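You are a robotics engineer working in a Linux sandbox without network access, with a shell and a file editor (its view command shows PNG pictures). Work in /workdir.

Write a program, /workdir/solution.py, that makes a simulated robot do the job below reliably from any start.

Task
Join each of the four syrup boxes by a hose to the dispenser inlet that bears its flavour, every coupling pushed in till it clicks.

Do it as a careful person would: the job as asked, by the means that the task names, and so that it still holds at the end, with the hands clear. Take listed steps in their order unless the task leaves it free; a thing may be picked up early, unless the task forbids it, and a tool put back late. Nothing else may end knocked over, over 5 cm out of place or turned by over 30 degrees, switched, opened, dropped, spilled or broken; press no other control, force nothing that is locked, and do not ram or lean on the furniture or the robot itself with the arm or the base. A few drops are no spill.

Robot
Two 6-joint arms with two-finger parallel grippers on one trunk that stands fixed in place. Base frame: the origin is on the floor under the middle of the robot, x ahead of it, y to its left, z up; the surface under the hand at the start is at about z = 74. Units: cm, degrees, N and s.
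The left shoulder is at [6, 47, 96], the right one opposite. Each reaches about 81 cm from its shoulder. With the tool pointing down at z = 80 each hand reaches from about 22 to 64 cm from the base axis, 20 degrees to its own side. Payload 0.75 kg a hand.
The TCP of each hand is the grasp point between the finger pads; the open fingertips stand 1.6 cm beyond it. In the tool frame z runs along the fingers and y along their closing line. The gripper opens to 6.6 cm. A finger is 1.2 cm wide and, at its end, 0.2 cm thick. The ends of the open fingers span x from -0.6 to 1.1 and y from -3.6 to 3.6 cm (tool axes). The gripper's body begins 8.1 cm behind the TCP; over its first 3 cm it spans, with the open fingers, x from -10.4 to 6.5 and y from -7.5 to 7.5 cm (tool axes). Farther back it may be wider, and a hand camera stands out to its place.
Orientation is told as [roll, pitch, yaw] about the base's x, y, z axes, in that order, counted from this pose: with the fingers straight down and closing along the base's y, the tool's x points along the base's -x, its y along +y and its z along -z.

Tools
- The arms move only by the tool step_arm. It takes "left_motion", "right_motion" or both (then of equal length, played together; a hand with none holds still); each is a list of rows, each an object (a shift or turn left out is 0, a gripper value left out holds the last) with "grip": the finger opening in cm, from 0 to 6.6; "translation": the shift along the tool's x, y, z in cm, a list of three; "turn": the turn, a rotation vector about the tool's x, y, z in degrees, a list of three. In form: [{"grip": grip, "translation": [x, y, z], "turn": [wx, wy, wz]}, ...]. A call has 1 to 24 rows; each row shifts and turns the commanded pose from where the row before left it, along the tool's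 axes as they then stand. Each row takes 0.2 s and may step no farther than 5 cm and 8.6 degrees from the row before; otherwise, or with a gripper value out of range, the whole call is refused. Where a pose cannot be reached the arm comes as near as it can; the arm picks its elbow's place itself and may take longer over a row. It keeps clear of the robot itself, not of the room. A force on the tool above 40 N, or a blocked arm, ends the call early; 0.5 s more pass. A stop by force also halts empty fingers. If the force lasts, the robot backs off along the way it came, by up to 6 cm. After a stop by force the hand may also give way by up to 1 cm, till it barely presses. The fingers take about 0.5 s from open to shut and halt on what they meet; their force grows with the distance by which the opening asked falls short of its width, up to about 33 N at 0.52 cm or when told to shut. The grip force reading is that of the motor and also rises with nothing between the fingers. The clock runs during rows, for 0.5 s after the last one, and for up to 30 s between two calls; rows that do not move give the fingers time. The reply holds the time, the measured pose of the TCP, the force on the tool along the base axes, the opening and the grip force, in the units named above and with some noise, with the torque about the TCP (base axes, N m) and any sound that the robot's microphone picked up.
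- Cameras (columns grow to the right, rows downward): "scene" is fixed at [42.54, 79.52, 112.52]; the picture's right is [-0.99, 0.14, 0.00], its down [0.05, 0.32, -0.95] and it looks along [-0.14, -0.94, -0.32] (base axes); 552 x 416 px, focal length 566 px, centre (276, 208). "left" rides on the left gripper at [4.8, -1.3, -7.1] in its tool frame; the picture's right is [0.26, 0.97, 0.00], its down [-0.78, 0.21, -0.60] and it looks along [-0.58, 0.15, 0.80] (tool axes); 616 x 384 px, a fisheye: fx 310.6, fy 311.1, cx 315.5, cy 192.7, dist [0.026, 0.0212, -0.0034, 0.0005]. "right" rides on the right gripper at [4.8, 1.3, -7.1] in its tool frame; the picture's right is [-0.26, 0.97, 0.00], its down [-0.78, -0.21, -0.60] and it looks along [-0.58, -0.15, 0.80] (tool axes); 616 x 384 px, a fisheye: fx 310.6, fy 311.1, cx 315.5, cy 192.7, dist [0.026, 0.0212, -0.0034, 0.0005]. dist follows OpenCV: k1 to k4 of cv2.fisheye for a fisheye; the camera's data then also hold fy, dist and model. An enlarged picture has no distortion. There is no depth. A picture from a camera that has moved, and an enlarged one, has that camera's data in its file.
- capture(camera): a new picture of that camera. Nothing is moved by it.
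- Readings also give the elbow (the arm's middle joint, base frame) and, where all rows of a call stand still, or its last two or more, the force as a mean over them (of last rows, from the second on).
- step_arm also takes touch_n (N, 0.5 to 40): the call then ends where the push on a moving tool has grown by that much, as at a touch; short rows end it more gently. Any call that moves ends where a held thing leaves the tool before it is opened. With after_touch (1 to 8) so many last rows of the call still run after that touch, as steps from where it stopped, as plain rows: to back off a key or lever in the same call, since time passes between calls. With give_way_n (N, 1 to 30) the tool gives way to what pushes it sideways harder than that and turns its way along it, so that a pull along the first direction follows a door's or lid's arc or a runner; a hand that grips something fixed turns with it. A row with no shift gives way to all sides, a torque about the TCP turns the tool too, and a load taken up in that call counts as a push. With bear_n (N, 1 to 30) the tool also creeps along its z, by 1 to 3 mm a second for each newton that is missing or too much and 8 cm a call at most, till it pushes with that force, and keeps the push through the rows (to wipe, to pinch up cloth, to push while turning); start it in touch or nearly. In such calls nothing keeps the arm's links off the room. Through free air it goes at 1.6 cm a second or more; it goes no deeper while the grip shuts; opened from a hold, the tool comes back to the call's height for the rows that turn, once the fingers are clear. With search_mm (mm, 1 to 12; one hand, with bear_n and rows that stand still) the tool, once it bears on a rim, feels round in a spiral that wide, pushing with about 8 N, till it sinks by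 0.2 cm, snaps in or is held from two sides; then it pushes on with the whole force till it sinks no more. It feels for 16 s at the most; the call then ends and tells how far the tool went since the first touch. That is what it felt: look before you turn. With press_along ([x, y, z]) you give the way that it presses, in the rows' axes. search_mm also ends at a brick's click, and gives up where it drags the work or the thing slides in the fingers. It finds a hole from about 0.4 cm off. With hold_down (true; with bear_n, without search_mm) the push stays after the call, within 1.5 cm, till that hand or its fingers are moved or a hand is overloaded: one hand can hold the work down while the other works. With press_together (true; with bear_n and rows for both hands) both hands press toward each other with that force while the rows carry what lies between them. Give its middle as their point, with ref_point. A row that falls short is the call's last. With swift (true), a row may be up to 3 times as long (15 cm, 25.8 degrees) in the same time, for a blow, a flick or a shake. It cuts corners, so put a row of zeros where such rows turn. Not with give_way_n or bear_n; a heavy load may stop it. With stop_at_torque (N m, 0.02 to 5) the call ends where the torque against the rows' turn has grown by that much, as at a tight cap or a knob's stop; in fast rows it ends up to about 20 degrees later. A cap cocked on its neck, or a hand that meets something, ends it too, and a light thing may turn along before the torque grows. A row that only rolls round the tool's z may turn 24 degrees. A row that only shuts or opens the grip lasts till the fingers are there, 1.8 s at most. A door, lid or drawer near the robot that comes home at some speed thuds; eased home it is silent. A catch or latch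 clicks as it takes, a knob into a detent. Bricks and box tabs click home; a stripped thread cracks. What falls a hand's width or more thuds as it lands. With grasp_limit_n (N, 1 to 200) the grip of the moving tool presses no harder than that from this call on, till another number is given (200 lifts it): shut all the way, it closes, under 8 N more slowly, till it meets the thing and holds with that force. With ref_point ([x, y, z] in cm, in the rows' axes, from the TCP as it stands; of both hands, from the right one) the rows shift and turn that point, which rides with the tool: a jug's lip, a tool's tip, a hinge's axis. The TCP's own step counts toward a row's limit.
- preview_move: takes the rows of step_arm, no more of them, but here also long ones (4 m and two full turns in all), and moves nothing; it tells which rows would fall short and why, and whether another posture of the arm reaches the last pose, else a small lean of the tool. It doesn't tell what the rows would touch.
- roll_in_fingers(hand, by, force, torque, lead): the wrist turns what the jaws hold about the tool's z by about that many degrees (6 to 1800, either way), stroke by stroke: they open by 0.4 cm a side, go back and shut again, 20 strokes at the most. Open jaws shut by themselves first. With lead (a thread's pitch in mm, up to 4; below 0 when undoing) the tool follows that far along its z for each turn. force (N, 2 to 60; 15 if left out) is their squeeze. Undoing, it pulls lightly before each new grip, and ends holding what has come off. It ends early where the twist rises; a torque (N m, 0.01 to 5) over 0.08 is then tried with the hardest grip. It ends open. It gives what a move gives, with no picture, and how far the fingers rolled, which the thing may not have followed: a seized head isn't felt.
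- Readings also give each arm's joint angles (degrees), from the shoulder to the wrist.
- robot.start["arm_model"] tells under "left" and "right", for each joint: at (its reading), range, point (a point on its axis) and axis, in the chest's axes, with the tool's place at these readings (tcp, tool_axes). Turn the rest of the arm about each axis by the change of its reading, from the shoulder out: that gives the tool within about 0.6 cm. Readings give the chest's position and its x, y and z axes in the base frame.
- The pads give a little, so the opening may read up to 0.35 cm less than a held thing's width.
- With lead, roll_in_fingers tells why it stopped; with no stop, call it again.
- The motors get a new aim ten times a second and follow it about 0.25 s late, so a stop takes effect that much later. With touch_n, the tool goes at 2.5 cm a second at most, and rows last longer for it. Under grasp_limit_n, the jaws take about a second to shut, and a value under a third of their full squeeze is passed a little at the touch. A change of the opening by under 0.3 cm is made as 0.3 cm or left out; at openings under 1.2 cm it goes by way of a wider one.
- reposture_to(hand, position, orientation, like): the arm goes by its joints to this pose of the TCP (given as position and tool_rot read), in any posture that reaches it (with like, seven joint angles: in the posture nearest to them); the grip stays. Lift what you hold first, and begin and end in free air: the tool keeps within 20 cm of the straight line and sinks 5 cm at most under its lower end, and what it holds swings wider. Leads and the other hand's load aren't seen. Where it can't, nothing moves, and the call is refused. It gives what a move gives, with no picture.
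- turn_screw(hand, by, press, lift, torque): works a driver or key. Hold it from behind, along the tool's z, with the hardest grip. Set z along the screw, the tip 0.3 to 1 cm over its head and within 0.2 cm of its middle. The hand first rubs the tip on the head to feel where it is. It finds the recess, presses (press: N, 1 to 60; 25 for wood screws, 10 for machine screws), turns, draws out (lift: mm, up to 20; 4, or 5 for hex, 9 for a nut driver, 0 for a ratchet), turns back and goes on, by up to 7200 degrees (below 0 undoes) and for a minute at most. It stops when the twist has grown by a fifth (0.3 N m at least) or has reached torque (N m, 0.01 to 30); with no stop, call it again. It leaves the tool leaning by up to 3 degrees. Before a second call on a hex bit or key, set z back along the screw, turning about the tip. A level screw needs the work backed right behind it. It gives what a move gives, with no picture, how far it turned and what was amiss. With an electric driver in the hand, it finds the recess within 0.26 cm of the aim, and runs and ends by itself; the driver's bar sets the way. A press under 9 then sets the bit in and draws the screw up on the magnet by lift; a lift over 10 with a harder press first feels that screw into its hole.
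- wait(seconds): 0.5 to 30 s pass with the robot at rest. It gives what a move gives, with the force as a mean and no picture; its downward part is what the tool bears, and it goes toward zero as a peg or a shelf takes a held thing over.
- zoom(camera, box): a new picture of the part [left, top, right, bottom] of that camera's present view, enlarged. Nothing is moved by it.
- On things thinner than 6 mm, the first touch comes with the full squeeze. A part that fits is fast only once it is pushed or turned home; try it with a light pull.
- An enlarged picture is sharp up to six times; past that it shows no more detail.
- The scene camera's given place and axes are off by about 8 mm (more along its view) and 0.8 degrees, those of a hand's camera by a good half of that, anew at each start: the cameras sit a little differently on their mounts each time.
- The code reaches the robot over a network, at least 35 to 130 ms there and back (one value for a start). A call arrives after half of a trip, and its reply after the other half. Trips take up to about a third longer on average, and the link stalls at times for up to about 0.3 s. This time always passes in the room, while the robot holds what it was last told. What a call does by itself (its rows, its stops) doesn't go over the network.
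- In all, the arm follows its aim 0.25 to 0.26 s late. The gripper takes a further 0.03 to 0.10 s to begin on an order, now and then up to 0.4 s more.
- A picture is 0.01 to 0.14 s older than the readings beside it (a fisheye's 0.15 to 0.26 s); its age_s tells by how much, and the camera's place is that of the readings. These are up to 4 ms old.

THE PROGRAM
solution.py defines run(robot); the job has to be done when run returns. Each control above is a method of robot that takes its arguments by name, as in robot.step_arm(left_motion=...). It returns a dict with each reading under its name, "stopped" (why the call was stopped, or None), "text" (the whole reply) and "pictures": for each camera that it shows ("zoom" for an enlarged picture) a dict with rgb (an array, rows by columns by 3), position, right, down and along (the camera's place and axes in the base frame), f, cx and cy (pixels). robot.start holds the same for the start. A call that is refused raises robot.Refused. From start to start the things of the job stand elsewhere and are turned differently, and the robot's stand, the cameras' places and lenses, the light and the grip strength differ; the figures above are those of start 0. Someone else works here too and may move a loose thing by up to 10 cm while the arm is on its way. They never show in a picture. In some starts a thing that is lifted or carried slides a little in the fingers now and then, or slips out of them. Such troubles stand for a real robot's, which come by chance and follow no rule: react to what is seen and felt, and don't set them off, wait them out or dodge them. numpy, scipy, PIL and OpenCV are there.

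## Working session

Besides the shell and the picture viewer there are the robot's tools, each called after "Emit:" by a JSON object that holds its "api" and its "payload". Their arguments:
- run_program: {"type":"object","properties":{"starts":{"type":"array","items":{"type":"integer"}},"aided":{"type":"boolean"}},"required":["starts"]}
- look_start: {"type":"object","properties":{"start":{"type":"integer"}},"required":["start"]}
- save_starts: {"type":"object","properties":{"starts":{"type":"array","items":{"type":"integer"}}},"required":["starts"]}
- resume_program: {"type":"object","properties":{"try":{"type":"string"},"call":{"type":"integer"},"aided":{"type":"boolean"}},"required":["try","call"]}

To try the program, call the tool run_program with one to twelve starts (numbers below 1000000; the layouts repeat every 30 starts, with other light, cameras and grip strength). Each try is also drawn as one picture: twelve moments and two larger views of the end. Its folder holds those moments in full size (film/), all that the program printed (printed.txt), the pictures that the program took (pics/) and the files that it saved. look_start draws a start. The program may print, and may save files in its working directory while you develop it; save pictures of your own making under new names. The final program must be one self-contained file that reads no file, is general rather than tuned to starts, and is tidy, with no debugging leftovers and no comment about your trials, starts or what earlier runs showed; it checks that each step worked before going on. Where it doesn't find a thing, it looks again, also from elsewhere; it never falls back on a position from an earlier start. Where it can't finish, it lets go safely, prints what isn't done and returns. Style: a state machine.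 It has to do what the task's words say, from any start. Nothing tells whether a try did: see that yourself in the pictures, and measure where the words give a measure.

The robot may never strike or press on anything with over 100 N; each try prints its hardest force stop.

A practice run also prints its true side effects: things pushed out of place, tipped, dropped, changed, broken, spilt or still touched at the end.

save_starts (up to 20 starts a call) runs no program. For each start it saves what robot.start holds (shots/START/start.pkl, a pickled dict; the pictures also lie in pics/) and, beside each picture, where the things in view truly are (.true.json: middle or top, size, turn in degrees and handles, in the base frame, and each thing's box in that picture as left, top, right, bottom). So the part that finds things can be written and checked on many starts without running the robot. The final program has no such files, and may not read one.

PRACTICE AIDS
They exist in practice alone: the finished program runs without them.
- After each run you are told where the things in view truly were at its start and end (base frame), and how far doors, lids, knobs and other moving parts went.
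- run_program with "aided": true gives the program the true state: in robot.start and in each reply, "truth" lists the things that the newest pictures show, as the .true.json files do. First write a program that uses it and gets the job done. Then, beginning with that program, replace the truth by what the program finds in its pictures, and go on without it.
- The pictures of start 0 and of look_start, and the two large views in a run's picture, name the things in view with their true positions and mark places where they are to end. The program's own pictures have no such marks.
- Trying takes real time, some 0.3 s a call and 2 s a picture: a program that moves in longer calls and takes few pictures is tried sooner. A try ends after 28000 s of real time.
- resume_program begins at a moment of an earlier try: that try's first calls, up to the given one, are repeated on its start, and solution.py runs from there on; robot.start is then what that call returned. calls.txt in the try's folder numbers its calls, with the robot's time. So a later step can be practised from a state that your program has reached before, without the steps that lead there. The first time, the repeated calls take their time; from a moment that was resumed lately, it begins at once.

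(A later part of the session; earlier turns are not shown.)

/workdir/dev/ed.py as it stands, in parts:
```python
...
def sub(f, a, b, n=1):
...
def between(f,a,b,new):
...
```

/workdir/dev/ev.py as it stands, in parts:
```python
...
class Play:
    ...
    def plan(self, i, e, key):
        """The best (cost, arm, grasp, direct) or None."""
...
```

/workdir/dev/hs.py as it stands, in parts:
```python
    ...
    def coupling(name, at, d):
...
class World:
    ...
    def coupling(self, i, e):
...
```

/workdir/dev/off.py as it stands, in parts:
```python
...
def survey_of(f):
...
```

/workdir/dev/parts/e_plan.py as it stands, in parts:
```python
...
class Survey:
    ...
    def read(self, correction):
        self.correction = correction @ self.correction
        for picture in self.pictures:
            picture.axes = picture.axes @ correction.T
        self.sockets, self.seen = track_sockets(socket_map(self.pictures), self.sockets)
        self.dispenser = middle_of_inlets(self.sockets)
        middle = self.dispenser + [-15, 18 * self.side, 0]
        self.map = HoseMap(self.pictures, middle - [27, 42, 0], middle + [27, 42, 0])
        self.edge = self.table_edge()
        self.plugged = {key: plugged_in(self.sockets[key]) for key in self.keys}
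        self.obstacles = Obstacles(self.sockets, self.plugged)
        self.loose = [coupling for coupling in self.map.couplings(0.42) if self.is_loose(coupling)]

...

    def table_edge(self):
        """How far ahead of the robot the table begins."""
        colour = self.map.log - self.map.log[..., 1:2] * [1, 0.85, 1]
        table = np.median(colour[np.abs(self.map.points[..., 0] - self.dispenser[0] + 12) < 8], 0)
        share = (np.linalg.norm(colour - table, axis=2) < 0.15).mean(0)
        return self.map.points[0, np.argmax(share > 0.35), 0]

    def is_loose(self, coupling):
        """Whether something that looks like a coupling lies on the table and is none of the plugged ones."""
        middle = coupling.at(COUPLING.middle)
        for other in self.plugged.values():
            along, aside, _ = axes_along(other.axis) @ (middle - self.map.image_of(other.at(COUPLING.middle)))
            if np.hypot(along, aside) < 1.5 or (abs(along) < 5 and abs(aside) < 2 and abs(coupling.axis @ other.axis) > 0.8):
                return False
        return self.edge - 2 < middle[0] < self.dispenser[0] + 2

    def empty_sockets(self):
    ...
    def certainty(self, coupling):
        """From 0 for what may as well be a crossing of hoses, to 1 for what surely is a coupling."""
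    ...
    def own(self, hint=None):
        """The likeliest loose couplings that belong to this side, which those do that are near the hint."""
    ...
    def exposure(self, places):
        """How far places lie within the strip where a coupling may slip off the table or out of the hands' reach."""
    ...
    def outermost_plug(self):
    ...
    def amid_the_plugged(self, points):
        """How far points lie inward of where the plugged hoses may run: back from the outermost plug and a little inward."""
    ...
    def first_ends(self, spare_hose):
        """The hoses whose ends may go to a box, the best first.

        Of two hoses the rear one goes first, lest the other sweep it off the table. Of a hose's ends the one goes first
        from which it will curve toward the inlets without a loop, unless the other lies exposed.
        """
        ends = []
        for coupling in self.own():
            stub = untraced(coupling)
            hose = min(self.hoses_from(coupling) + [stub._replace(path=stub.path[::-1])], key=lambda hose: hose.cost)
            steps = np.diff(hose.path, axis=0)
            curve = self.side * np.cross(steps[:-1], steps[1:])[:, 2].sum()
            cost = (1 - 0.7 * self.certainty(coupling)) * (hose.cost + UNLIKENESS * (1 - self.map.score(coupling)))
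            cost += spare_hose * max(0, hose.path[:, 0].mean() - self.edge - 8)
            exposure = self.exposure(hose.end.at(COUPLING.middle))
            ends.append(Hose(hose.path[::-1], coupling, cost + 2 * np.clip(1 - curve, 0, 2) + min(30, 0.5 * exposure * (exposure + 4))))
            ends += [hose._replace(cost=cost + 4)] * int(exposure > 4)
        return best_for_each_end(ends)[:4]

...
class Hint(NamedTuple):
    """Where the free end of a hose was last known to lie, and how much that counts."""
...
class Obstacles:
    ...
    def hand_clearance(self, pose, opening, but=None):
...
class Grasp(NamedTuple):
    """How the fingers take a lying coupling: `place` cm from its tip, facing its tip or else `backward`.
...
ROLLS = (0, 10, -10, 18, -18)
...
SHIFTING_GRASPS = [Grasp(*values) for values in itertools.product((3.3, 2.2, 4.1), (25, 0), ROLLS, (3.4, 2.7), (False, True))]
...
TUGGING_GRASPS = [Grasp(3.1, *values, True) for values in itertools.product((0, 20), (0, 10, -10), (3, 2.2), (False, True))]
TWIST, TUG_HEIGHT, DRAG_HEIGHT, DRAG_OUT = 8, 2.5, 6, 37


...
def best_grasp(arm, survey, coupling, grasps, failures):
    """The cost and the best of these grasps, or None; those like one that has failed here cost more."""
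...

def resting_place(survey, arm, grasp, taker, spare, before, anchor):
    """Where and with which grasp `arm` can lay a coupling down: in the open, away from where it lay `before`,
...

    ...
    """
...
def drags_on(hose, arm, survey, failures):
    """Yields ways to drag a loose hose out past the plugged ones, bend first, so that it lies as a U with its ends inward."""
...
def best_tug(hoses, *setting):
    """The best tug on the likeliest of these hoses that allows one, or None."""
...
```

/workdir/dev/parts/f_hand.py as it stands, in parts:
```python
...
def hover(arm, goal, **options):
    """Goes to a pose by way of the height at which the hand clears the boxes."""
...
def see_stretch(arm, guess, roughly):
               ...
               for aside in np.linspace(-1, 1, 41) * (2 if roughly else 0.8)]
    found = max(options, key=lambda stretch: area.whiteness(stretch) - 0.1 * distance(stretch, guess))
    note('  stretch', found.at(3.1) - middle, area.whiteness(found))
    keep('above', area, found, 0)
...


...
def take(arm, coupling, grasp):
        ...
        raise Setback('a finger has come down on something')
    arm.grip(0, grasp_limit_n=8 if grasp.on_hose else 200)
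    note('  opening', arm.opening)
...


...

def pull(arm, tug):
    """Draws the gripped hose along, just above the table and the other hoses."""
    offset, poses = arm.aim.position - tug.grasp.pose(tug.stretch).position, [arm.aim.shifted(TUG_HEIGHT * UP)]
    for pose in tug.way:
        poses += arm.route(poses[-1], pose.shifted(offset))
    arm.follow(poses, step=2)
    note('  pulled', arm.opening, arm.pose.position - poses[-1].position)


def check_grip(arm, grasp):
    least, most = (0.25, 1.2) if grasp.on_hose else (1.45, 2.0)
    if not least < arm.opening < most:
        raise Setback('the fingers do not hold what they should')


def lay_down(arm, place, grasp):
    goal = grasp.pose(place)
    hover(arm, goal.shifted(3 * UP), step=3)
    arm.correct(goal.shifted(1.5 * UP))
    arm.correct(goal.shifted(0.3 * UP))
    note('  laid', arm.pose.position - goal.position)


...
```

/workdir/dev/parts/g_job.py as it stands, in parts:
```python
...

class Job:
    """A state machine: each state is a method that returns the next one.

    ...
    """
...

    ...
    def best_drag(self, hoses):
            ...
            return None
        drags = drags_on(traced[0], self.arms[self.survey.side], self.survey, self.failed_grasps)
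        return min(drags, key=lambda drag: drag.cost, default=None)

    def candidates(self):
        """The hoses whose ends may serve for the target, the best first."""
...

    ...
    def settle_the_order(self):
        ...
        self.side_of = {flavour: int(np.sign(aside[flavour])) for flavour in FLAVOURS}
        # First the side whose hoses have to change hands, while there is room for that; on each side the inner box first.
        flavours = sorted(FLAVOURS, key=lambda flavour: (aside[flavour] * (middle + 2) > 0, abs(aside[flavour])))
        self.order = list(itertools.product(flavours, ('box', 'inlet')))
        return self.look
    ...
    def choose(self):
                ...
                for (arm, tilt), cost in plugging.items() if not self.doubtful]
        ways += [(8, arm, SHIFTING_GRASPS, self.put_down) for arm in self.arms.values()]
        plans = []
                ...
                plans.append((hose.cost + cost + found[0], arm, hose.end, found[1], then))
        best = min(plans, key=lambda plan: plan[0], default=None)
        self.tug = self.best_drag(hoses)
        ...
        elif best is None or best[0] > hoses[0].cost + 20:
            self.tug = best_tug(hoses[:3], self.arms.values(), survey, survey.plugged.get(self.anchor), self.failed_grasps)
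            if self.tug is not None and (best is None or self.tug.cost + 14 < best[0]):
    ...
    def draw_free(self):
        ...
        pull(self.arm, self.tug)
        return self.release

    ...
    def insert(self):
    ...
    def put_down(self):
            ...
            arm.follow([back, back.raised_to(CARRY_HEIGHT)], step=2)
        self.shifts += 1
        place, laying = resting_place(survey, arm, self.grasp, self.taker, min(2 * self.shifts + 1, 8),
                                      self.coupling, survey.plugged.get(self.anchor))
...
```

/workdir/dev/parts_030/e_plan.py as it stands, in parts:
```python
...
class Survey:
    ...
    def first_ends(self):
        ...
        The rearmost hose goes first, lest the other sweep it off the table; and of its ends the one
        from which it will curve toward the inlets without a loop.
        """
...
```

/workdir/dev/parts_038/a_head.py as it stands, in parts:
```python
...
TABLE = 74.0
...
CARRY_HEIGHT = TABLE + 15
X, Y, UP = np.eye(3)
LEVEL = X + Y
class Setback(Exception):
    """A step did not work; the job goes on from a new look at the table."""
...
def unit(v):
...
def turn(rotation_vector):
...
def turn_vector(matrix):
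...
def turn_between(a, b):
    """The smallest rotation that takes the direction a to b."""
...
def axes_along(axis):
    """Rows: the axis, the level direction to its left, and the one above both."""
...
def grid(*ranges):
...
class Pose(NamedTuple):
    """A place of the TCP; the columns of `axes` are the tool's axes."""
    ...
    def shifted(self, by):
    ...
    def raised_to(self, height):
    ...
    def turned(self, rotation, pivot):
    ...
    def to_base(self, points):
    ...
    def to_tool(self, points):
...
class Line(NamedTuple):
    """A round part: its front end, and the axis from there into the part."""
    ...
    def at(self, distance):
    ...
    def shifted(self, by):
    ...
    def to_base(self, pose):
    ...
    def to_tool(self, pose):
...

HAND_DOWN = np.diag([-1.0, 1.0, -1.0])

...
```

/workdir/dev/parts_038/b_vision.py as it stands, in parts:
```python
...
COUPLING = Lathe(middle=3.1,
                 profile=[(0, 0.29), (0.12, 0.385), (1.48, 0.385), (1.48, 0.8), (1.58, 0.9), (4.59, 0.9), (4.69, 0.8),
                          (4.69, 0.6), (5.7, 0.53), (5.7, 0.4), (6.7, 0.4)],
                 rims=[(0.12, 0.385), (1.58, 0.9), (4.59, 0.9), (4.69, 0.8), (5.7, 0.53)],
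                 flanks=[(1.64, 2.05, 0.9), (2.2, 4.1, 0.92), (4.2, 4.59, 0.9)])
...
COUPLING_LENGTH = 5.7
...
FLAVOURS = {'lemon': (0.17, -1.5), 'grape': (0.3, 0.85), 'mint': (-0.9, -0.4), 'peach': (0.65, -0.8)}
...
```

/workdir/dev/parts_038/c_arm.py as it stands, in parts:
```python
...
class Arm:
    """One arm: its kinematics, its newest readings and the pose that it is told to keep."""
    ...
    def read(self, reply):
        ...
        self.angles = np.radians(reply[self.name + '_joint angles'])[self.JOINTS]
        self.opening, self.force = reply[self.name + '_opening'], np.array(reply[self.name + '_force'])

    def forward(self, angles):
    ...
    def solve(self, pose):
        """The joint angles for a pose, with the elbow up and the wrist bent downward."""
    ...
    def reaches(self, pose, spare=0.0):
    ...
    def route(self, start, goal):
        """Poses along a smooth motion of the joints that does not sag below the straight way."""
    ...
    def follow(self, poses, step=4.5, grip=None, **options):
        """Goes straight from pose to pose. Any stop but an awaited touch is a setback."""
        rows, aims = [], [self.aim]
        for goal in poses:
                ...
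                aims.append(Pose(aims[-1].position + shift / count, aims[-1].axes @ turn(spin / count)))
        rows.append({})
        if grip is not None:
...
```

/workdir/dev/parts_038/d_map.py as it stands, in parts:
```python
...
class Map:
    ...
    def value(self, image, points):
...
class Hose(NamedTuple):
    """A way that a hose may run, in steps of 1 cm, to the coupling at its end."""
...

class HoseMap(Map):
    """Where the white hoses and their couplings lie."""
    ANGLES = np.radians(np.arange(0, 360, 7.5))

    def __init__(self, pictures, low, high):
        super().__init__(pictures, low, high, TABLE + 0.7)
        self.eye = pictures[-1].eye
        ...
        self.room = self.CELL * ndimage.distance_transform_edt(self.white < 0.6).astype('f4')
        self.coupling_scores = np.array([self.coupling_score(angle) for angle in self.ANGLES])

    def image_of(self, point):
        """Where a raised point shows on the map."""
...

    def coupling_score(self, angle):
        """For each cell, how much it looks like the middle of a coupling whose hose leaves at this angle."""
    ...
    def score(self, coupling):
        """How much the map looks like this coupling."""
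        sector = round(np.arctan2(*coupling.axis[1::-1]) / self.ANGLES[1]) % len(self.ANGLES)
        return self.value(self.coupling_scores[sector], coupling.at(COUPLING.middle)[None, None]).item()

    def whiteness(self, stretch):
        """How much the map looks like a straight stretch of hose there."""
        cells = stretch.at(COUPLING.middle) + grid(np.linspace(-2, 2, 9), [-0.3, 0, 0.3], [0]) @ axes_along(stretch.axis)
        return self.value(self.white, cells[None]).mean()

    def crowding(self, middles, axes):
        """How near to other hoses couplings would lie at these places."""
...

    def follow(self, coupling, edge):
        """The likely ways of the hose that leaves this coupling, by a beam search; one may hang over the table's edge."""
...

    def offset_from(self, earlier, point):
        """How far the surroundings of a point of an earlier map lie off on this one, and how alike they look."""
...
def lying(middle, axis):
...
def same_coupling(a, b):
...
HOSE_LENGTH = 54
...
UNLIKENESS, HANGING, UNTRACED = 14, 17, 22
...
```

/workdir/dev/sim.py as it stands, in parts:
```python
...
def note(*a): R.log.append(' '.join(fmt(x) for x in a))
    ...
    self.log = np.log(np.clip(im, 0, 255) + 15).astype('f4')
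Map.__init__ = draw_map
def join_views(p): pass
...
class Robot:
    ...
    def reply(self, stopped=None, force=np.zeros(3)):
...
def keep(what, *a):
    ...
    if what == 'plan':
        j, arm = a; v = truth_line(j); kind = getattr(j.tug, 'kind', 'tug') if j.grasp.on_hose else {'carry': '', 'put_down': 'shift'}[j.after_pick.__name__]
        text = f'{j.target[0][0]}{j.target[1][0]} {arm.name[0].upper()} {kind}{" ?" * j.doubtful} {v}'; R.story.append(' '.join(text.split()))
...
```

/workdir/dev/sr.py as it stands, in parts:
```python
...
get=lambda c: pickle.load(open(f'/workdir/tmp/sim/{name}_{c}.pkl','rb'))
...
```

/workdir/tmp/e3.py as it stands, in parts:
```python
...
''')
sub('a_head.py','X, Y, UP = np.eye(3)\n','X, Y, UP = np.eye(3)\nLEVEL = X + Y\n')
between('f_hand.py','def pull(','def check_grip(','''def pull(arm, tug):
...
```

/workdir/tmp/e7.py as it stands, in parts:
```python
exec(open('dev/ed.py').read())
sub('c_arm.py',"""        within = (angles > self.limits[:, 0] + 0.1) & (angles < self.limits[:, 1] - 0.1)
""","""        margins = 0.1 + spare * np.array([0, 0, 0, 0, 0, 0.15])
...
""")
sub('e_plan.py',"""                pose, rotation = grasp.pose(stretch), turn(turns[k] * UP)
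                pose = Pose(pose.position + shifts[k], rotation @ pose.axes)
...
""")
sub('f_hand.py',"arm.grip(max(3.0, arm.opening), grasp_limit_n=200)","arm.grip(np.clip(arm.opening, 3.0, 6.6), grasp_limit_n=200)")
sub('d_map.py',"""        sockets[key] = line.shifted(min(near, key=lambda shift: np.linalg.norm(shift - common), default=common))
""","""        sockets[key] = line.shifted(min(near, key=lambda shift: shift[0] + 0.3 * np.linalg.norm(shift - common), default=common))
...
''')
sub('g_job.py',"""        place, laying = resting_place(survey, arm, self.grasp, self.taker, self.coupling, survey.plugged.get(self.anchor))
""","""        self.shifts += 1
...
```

```bash
cd /workdir; export OMP_NUM_THREADS=1 OPENBLAS_NUM_THREADS=1; cp -r dev/parts dev/parts_039
python3 - <<'E'
import sys; sys.path.insert(0,'dev')
from ed import *
between('d_map.py','    def follow(self, coupling, edge):','    def offset_from','''    def trace(self, coupling, count):
        """A beam search along the white ridges from a coupling's rear: its front after each of so many steps of 1 cm."""
        aside, bend = grid(np.arange(-1.2, 1.3, 0.2), np.radians([-15, 0, 15])).T
        points = self.image_of(coupling.at(COUPLING_LENGTH)) + aside[:, None] * axes_along(coupling.axis)[1]
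        angles, costs, fronts = np.arctan2(*coupling.axis[1::-1]) + bend, aside ** 2, []
        for _ in range(count):
            angles = angles[:, None] + self.BENDS
            ahead, left = np.cos(angles), np.sin(angles)
            ways = np.dstack([ahead, left, 0 * angles])
            points = points[:, None] + ways
            mean, cosine, sine = np.moveaxis(self.value(self.ridges, points), -1, 0)
            ridge = np.clip(0.5 * mean + 1.5 * (cosine * (ahead ** 2 - left ** 2) + sine * 2 * ahead * left), 0, 1)
            toll = (self.value(self.toll, points) + self.value(self.toll, points - ways / 2)) / 2
            costs = (costs[:, None] + toll + 0.8 - ridge + 6 * self.BENDS ** 2).ravel()
            order = np.argsort(costs)[:5 * self.BEAM]
            points, angles = points.reshape(-1, 3)[order], angles.ravel()[order]
            states = np.round(points[:, :2] / 0.3) @ [1e6, 1e3] + self.sector(angles)
            kept = np.sort(np.unique(states, return_index=True)[1])[:self.BEAM]
            points, angles, costs = points[kept], angles[kept], costs[order[kept]]
            fronts.append(Front(points, angles, costs, order[kept] // len(self.BENDS)))
        return fronts

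    def follow(self, coupling, edge):
        """The likely ways of the hose that leaves this coupling; one may hang over the table's edge."""
        rear = coupling.at(COUPLING_LENGTH)
        length = HOSE_LENGTH + 0.7 * (rear - self.image_of(rear)) @ coupling.axis
        fronts, arrivals, hanging = self.trace(coupling, int(length) + 7), [], []
        for count, (points, angles, costs, _) in enumerate(fronts, 1):
            ways = np.c_[np.cos(angles), np.sin(angles), 0 * angles]
            for i in np.flatnonzero((points[:, 0] < edge - 1.5) & (ways[:, 0] < -0.5) & (count < length))[:1]:
                hanging.append((costs[i] + HANGING, count, i, lying(points[i] - (length + 3 - count) * X, X)))
            if count > length - 7:
                middles = points + (COUPLING_LENGTH - COUPLING.middle) * ways
                columns, rows = np.clip((middles[:, :2] - self.low) / self.CELL, 0, np.array(self.white.shape[::-1]) - 1).astype(int).T
                scores = self.coupling_scores[self.sector(angles + np.pi), rows, columns]
                totals = costs + UNLIKENESS * (1 - np.maximum(scores, 0)) + 0.15 * (count - length) ** 2
                arrivals += [(totals[i], count, i, lying(middles[i], -ways[i])) for i in np.argsort(totals)[:150:3]]
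        hoses = []
        for total, count, index, end in sorted(arrivals + sorted(hanging)[:1], key=lambda arrival: arrival[0]):
            if len(hoses) < 6 and not any(same_coupling(end, other) for other in [coupling] + [hose.end for hose in hoses]):
                hoses.append(Hose(path_through(fronts[:count], index), end, total))
        return hoses

''')
sub('d_map.py','''    ANGLES = np.radians(np.arange(0, 360, 7.5))
''','''    ANGLES = np.radians(np.arange(0, 360, 7.5))
    BENDS = np.radians([-30, -23, -17, -12, -7, -3, 0, 3, 7, 12, 17, 23, 30])
    BEAM = 1200
''')
sub('d_map.py','''        self.coupling_scores = np''','''        self.toll = 1.5 * (1 - self.white)
        self.coupling_scores = np''')
sub('d_map.py','''    def coupling_score(self, angle):''','''    def sector(self, angles):
        return np.round(angles / self.ANGLES[1]).astype(int) % len(self.ANGLES)

    def coupling_score(self, angle):''')
sub('d_map.py','''        sector = round(np.arctan2(*coupling.axis[1::-1]) / self.ANGLES[1]) % len(self.ANGLES)
''','''        sector = self.sector(np.arctan2(*coupling.axis[1::-1]))
''')
sub('d_map.py','''class HoseMap(Map):''','''class Front(NamedTuple):
    """The ends of the cheapest ways of one length along a hose, and which ends of the front before they go on from."""
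    points: np.ndarray
    angles: np.ndarray
    costs: np.ndarray
    parents: np.ndarray


def path_through(fronts, index):
    """The way that leads to this end of the last front."""
    path = []
    for front in fronts[::-1]:
        path.append(front.points[index])
        index = front.parents[index]
    return np.array(path[::-1])


class HoseMap(Map):''')
E
cat > tmp/t73.py <<'E'
exec(open('/workdir/dev/off.py').read())
old={}; exec(''.join(open(f).read() for f in sorted(glob.glob('/workdir/dev/parts_039/[abd]*.py'))),old)
n=0; T=[0,0,0]; D=[]
for f in sorted(glob.glob('/workdir/runs/039*/s*.pkl'))[::3]:
    try: s=survey_of(f)
    except Exception as e: continue
    for c in [c for c in s.own() if s.certainty(c)>0.5][:2]+[s.plugged[k] for k in s.plugged if k[1]=='box' and (k[0],'inlet') not in s.plugged]:
        t=time.time(); a=old['HoseMap'].follow(s.map,c,s.edge); T[0]+=time.time()-t; n+=1; row=[]
        for k,B in enumerate((1200,600)):
            HoseMap.BEAM=B; t=time.time(); b=s.map.follow(c,s.edge); T[k+1]+=time.time()-t
            # how well are the old answers within 8 of the best kept?
            miss=[round(h.cost-a[0].cost,1) for h in a if h.cost<a[0].cost+8 and not any(same_coupling(h.end,g.end) and g.cost<h.cost+1.5 for g in b)]
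            row.append(miss)
        if any(row): print(f[-22:],round(a[0].cost,1),row)
print(n,np.array(T)/n)
E
python3 tmp/t73.py
```

```text
s/039_start10/s064.pkl 12.2 [[], [np.float64(0.0)]]
s/039_start10/s064.pkl 11.7 [[], [np.float64(0.0)]]
s/039_start10/s093.pkl -1.9 [[], [np.float64(2.7)]]
s/039_start12/s037.pkl -2.3 [[], [np.float64(0.0)]]
s/039_start12/s168.pkl 7.9 [[np.float64(7.5)], [np.float64(7.5)]]
s/039_start12/s168.pkl 6.7 [[np.float64(7.9)], [np.float64(1.1), np.float64(4.4), np.float64(6.4)]]
s/039_start12/s179.pkl 7.2 [[np.float64(6.8)], [np.float64(6.8)]]
s/039_start12/s194.pkl 6.1 [[], [np.float64(5.7)]]
s/039_start12/s208.pkl 7.2 [[], [np.float64(3.1), np.float64(6.1)]]
s/039_start12/s220.pkl 20.3 [[], [np.float64(0.0), np.float64(4.5)]]
s/039_start21/s034.pkl 3.6 [[], [np.float64(3.7)]]
ns/039_start4/s128.pkl 9.8 [[], [np.float64(6.9)]]
ns/039_start4/s143.pkl 2.3 [[np.float64(4.2)], []]
ns/039_start4/s175.pkl 4.1 [[np.float64(1.0), np.float64(6.1), np.float64(7.8)], [np.float64(6.1), np.float64(7.8)]]
ns/039_start4/s175.pkl 2.3 [[], [np.float64(4.9)]]
61 [0.59 0.14 0.08]
```

```bash
cd /workdir; export OMP_NUM_THREADS=1 OPENBLAS_NUM_THREADS=1
python3 - <<'E'
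import sys; sys.path.insert(0,'dev')
from ed import *
sub('d_map.py','BEAM = 1200','BEAM = 2500')
sub('sim.py','Map.__init__ = draw_map','Map.__init__ = draw_map; HoseMap.BEAM = 1200')
sub('d_map.py','''        self.toll = 1.5 * (1 - self.white)
''','''        self.taken, self.toll = 0 * self.white, 1.5 * (1 - self.white)
''')
sub('d_map.py','''    def image_of(self, point):''','''    def mark_taken(self, paths):
        """Marks the ways of hoses that are done with, which later traces will shun."""
        for path in paths:
            cv2.polylines(self.taken, [((path[:, :2] - self.low) / self.CELL).astype('i4')], False, 1, round(1.2 / self.CELL))
        self.toll += 0.7 * self.taken

    def image_of(self, point):''')
sub('d_map.py','''    def whiteness(self, stretch):
        """How much the map looks like a straight stretch of hose there."""
        cells = stretch.at(COUPLING.middle) + grid(np.linspace(-2, 2, 9), [-0.3, 0, 0.3], [0]) @ axes_along(stretch.axis)
        return self.value(self.white, cells[None]).mean()
''','''    def share(self, image, stretch):
        """The mean of an image along a straight stretch of hose."""
        cells = stretch.at(COUPLING.middle) + grid(np.linspace(-2, 2, 9), [-0.3, 0, 0.3], [0]) @ axes_along(stretch.axis)
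        return self.value(image, cells[None]).mean()
''')
sub('f_hand.py','area.whiteness(stretch)','area.share(area.white, stretch)')
sub('f_hand.py','area.whiteness(found)','area.share(area.white, found)',2)
sub('e_plan.py','''        self.loose = [coupling''','''        self.map.mark_taken([self.half_from(key) for key in self.keys if self.is_joined(key[0]) and self.in_view(key)])
        self.loose = [coupling''')
sub('e_plan.py','''    def table_edge(self):''','''    def is_joined(self, flavour):
        return {(flavour, 'box'), (flavour, 'inlet')} <= self.keys

    def in_view(self, key):
        return abs(self.sockets[key].origin - self.map.eye)[1] < 32

    def half_from(self, key):
        """The half of a joined hose that leaves this socket. The two halves form a V."""
        ends = np.array([self.plugged[key[0], kind].at(COUPLING_LENGTH) for kind in ('box', 'inlet')])
        bend = ends.mean(0) - np.sqrt(max(0, HOSE_LENGTH ** 2 - np.linalg.norm(ends[0] - ends[1]) ** 2)) / 2 * X
        fronts = self.map.trace(self.plugged[key], HOSE_LENGTH // 2 + 1)
        return path_through(fronts, np.argmin(fronts[-1].costs + 0.05 * ((fronts[-1].points - bend) ** 2 @ LEVEL)))

    def table_edge(self):''')
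sub('e_plan.py','''        return self.edge - 2 < middle[0] < self.dispenser[0] + 2
''','''        if self.certainty(coupling) == 0 and self.map.share(self.map.taken, coupling) > 0.6:
            return False
        return self.edge - 2 < middle[0] < self.dispenser[0] + 2
''')
sub('e_plan.py','''            exposure = self.exposure(hose.end.at(COUPLING.middle))
            ends.append(Hose(hose.path[::-1], coupling, cost + 2 * np.clip(1 - curve, 0, 2) + min(30, 0.5 * exposure * (exposure + 4))))
            ends += [hose._replace(cost=cost + 4)] * int(exposure > 4)
''','''            ends.append(Hose(hose.path[::-1], coupling, cost + HANDED * np.clip(1 - curve, 0, 2)))
''')
sub('e_plan.py','''toward the inlets without a loop, unless the other lies exposed.''','''toward the inlets without a loop.''')
sub('e_plan.py','''TWIST, TUG_HEIGHT, DRAG_HEIGHT, DRAG_OUT = 8, 2.5, 6, 37
''','''TWIST, TUG_HEIGHT, DRAG_HEIGHT, DRAG_OUT, DRAG_AHEAD, DRAG_SLANT, HANDED = 8, 2.5, 5, 37, 10, 15, 4
''')
between('e_plan.py','def resting_place(',None,'''def resting_places(survey, taker, spare, before, anchor):
    """Where a coupling may be laid down, the best first and with the cost of each: in the open, away from where it
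    lay `before`, and where `taker` reaches it with some to `spare`.

    A hose that is let go takes the shape of a V. Its ends point away from the V's bend, which should stay on the table.
    `anchor` is the coupling at the far end of the hose, if that is plugged in.
    """
    leg = 0.48 * HOSE_LENGTH
    rears = grid(np.arange(survey.edge + 5, survey.dispenser[0] - 10, 1.2),
                 survey.dispenser[1] + survey.side * np.arange(-18, 50, 1.2), [TABLE + 0.9])
    start = (before if anchor is None else anchor).at(COUPLING_LENGTH) * LEVEL + (TABLE + 0.9) * UP
    bends = start + leg * unit((before if anchor is None else anchor).axis * LEVEL)
    for _ in range(30):
        bends = bends if anchor is None else start + leg * unit(bends - start)
        bends = rears + leg * unit(bends - rears)
    axes = unit(bends - rears)
    middles = rears - (COUPLING_LENGTH - COUPLING.middle) * axes
    costs = 1.2 * survey.map.crowding(middles, axes) + 0.3 * np.maximum(0, survey.edge - bends[:, 0]) ** 2
    costs += 0.1 * np.abs(np.linalg.norm((middles - before.at(COUPLING.middle)) * LEVEL, axis=1) - 8)
    costs += 2 * survey.exposure(middles - X)
    if anchor is not None:
        costs += np.maximum(0, np.linalg.norm(rears - start, axis=1) - 1.6 * leg) ** 2
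    # A coupling that is let go swings a little.
    along, _, above = Grasp().pose(Line(-COUPLING.middle * X, X)).to_base(taker.wrist)
    wrists = [middles + along * axes @ turn(swing * UP) + above * UP for swing in np.radians([-20, 20])]
    costs += 0.15 * np.maximum(0, np.linalg.norm(wrists - taker.shoulder, axis=2).max(0) + spare - taker.REACH) ** 2
    return [(costs[i], lying(middles[i], axes[i])) for i in np.argsort(costs)]


def can_lay(arm, survey, pose):
    return (arm.stretch(pose) < arm.REACH and all(arm.reaches(each, spare=1) for each in (pose, pose.raised_to(CARRY_HEIGHT + 2)))
            and survey.obstacles.hand_clearance(pose, 3.4) > 2.5)


def can_take_again(survey, place):
    return survey.obstacles.hand_clearance(Grasp().pose(place), 3.4) > 2.5


def best_laying(arm, survey, grasp, places):
    """The best of these places where the arm can lay down a coupling that it holds so, and the hand's pose there."""
    for cost, place in places:
        for roll in ROLLS if can_take_again(survey, place) else ():
            pose = grasp._replace(roll=roll, opening=2.7).pose(place)
            if can_lay(arm, survey, pose):
                note('  rest', cost, place, roll)
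                return place, pose
    raise Setback('there is no place to lay the coupling down')


class Tug(NamedTuple):
    """A pull on a stretch of hose along a `way` of poses, which should bring the hose's end to the `outcome`."""
    cost: float
    arm: Arm
    stretch: Line
    grasp: Grasp
    way: list
    outcome: Line


def holds_on(path, indices, arm, survey, failures):
    """Yields where along a path, on which stretch, with which grasp and at what cost the arm can take hold of a hose."""
    for i, backward in itertools.product(indices, (False, True)):
        stretch, area = lying(path[i], unit(path[i - 2] - path[i + 2])), survey.map
        if path[i, 0] > survey.edge + 1 and area.share(area.white, stretch) > 0.5 and area.share(area.taken, stretch) < 0.2:
            found = best_grasp(arm, survey, stretch, [grasp for grasp in TUGGING_GRASPS if grasp.backward == backward], failures)
            if found is not None:
                yield i, stretch, found[1], found[0]


def is_passable(arm, survey, poses):
    """Whether the hand can go from pose to pose without touching anything or spinning round."""
    return (all(arm.reaches(pose, spare=1) for pose in poses[1:])
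            and np.abs(np.diff([arm.solve(pose) for pose in poses], axis=0)).max() < 2.4
            and min(survey.obstacles.hand_clearance(pose, 1) for pair in zip(poses, poses[1:]) for pose in arm.route(*pair)) > 0.4)


def fetches(hose, arm, survey, places, anchor, failures):
    """Yields ways to take a hose near its end, draw that out from under whatever hinders, and lay it at one of the places."""
    path = hose.path
    for i, stretch, grasp, cost in holds_on(path, range(len(path) - 3, 20, -2), arm, survey, failures):
        start, free = grasp.pose(stretch), len(path) - i
        level, behind = grasp._replace(roll=0), COUPLING_LENGTH - COUPLING.middle + min(free, FETCH_BEHIND)
        for place_cost, place in places[:200:2]:
            end = level.pose(place.shifted(behind * place.axis))
            if not (can_lay(arm, survey, end) and can_take_again(survey, place)):
                continue
            height = min(4 + 0.7 * free, 20)
            way = [start.shifted(2 * stretch.axis + 4 * UP), end.shifted(height * UP - 0.3 * behind * place.axis), end.shifted(0.5 * UP)]
            tether = 0 if anchor is None else max(np.linalg.norm(pose.position - anchor.at(COUPLING_LENGTH)) for pose in way[1:])
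            if tether < 0.88 * i and is_passable(arm, survey, [start] + way):
                yield Tug(hose.cost + cost + place_cost + 0.3 * free, arm, stretch, grasp, way, place)
                break
FETCH_BEHIND = 14


def drags(hose, arm, survey, failures):
    """Yields ways to drag a loose hose out past the plugged ones, bend first, so that it lies as a U with its ends inward.

    The fingers take a leg of the U, since they would flatten the bend.
    """
    path, inward = hose.path * LEVEL, -survey.side * Y
    apex = np.linalg.norm(path - (path[0] + path[-1]) / 2, axis=1).argmax()
    legs = inward @ turn(np.radians(-DRAG_SLANT) * survey.side * UP)
    rotation = turn_between(unit(path.mean(0) - path[apex]), legs)
    goal = np.array([max(survey.edge + DRAG_AHEAD, Arm.TRUNK_FRONT + 12), survey.outermost_plug()[1], 0]) - DRAG_OUT * inward
    for i, stretch, grasp, cost in holds_on(path, range(3, len(path) - 3, 2), arm, survey, failures):
        for ahead in range(0, 12, 3):
            start = grasp.pose(stretch)
            end = start.turned(rotation, path[apex]).shifted(goal + ahead * X - path[apex])
            way = [start.shifted(TUG_HEIGHT * UP), end.shifted(8 * legs + DRAG_HEIGHT * UP), end.shifted(-2 * legs + DRAG_HEIGHT * UP),
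                   end.shifted(0.5 * UP)]
            if can_lay(arm, survey, end) and is_passable(arm, survey, [start] + way):
                cost += 0.4 * abs(abs(i - apex) - 8) + 0.5 * ahead + 0.5 * max(0, survey.amid_the_plugged(path[i]))
                yield Tug(cost, arm, stretch, grasp, way, hose.end.to_tool(start).to_base(end))
                break


def cheapest(plans):
    return min(plans, key=lambda plan: plan[0], default=None)
''')
sub('c_arm.py','''        self.opening, self.force = reply[self.name + '_opening'], np.array(reply[self.name + '_force'])
''','''        self.opening, self.squeeze = reply[self.name + '_opening'], reply[self.name + '_grasp_force']
        self.force = np.array(reply[self.name + '_force'])
''')
sub('f_hand.py','grasp_limit_n=8 if grasp.on_hose else 200','grasp_limit_n=GENTLE if grasp.on_hose else 200')
between('f_hand.py','def pull(arm, tug):','def check_grip','''def pull(arm, tug):
    """Draws a gently gripped hose along, step by step. A hose that comes taut pries at the fingers; then the hand goes back."""
    offset, poses, squeeze = arm.aim.position - tug.grasp.pose(tug.stretch).position, [arm.aim], arm.squeeze
    for pose in tug.way:
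        poses += arm.route(poses[-1], pose.shifted(offset))
    steps = [poses[0]]
    for pose in poses[1:]:
        steps += divided(steps[-1], pose, 0.5)
    steps = steps[::-4][::-1]
    for count, step in enumerate(steps):
        way = unit(step.position - arm.aim.position + 1e-9)
        arm.follow([step], step=2.5)
        note('   down', arm.squeeze, arm.force @ way, arm.opening)
        if arm.squeeze > squeeze + 7 or arm.force @ way < -16:
            arm.follow(steps[count::-1][:6], step=2.5)
            raise Setback('the hose is caught')
        check_grip(arm, tug.grasp)
GENTLE = 3


''')
between('f_hand.py','def lay_down(','    hover(arm, goal.shifted(3','''def lay_down(arm, goal):
''')
between('c_arm.py','        rows, aims = [], [self.aim]','        rows.append({})','''        aims = [self.aim]
        for goal in poses:
            aims += divided(aims[-1], goal, step)
        rows = [{'translation': list(a.to_tool(b.position)), 'turn': list(np.degrees(turn_vector(a.axes.T @ b.axes)))}
                for a, b in zip(aims, aims[1:])]
''')
sub('a_head.py','''HAND_DOWN = ''','''def divided(start, goal, step):
    """The straight way between two poses, in equal steps of at most so many cm and 1.8 times as many degrees."""
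    shift, spin = goal.position - start.position, turn_vector(start.axes.T @ goal.axes)
    count = int(max(np.linalg.norm(shift) / step, np.linalg.norm(spin) / np.radians(1.8 * step))) + 1
    return [Pose(start.position + share * shift, start.axes @ turn(share * spin)) for share in np.arange(1, count + 1) / count]


HAND_DOWN = ''')
between('g_job.py','        drags = drags_on(','    def candidates','''        return cheapest(drags(traced[0], self.arms[self.survey.side], self.survey, self.failed_grasps))

    def best_fetch(self, hoses):
        """How to bring the end of the likeliest hose that allows it into the open; None if none does."""
        survey, anchor = self.survey, self.survey.plugged.get(self.anchor)
        for hose in hoses[:3]:
            places = self.places_for(hose.end)
            fetch = cheapest(fetch for arm in self.arms.values()
                             for fetch in fetches(hose, arm, survey, places, anchor, self.failed_grasps))
            if fetch is not None:
                return fetch
        return None

    def places_for(self, coupling):
        return resting_places(self.survey, self.taker, min(2 * self.shifts + 3, 8), coupling, self.survey.plugged.get(self.anchor))

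''')
sub('g_job.py',"self.tug = best_tug(hoses[:3], self.arms.values(), survey, survey.plugged.get(self.anchor), self.failed_grasps)","self.tug = self.best_fetch(hoses)")
sub('g_job.py',"ways += [(8, arm, SHIFTING_GRASPS, self.put_down) for arm in self.arms.values()]","ways += [(8 if arm is self.taker else 10, arm, SHIFTING_GRASPS, self.put_down) for arm in self.arms.values()]")
sub('g_job.py',"best = min(plans, key=lambda plan: plan[0], default=None)","best = cheapest(plans)")
between('g_job.py','''        self.shifts += 1
''','        return self.release','''        place, pose = best_laying(arm, survey, self.grasp, self.places_for(self.coupling))
        self.hint, self.shifts = Hint(place, 0 if self.doubtful else 20), self.shifts + 1
        lay_down(arm, pose)
''')
between('g_job.py','        # First the side whose','        self.order =','''        # The inner boxes come first, and of each pair the one whose hose has to change hands, while there is room for that.
        by_distance = sorted(FLAVOURS, key=lambda flavour: abs(aside[flavour]))
        flavours = sorted(FLAVOURS, key=lambda flavour: (INNER * (flavour in by_distance[2:]), aside[flavour] * (middle + 2) > 0, abs(aside[flavour])))
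''')
sub('g_job.py','class Job:','INNER = 1\nclass Job:')
sub('sim.py',"kind = getattr(j.tug, 'kind', 'tug') if","kind = ('drag' if len(j.tug.way) == 4 else 'fetch') if")
E
time python3 dev/sim.py a 4,0,10,16.1; python3 dev/sr.py a all
```

```text
a ok 2/4 steps 23.2 time 94 {'TAUT': 2, 'guard': 1} {'shift': 13, '!go_t:coudoeopewhe': 10, 'fetch': 17, '!choo:clewhicouend': 3, '?': 4, 'PHANTOM': 6, '!put_:for': 3, '!choo:cougra': 1, 'drag': 7, '!draw:hoscau': 4}
0.1 BAD TAUT 0:gb L|gi R|mb R|mi L shift|!go_t:coudoeopewhe|4:mi R fetch|mi L shift|!go_t:coudoeopewhe|!choo:clewhicouend|mi R fetch|8:mi L shift ? PHANTOM|!go_t:coudoeopewhe|mi L fetch|mi L shift ?|!put_:for|mi R shift PHANTOM|!go_t:coudoeopewhe|12:mi L fetch|mi L PHANTOM|!go_t:coudoeopewhe|!choo:cougra|mi R fetch|16:mi L shift PHANTOM|mi L PHANTOM|!go_t:coudoeopewhe|mi R shift PHANTOM|!go_t:coudoeopewhe|mi L fetch|20:mi L|lb L 
4.1 BAD TAUT 0:mb R|!choo:clewhicouend|mi L shift ?|!put_:for|mi L|4:gb L|!choo:clewhicouend|gi L shift ?|gi L|8:pb R drag|pb R|pi R|!go_t:coudoeopewhe|pi R fetch|12:pi L|lb L drag|lb L|li L fetch|16:li L fetch|li L
10.1 ok 0:gb L|gi R shift|gi R|mb R|4:mi R|lb L drag|lb L|li L|8:pb R drag|pb R|pi R shift|pi R
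16.1 ok guard 0:mb R|mi L|gb L|gi L|4:pb R drag|pb R|!go_t:coudoeopewhe|pb R|pi R fetch|8:pi R|lb L|li L fetch|!draw:hoscau|li L fetch|!draw:hoscau|12:li L fetch|li L fetch|!draw:hoscau|li L fetch|!draw:hoscau|li L fetch|16:li L
real	3m44.946s
user	6m7.658s
sys	0m1.540s
```

```bash
cd /workdir; python3 dev/sr.py a v 5 250 0.1:0-9 4.1:0-4,10-13 16.1:9-14
```

```text
(no output)
```

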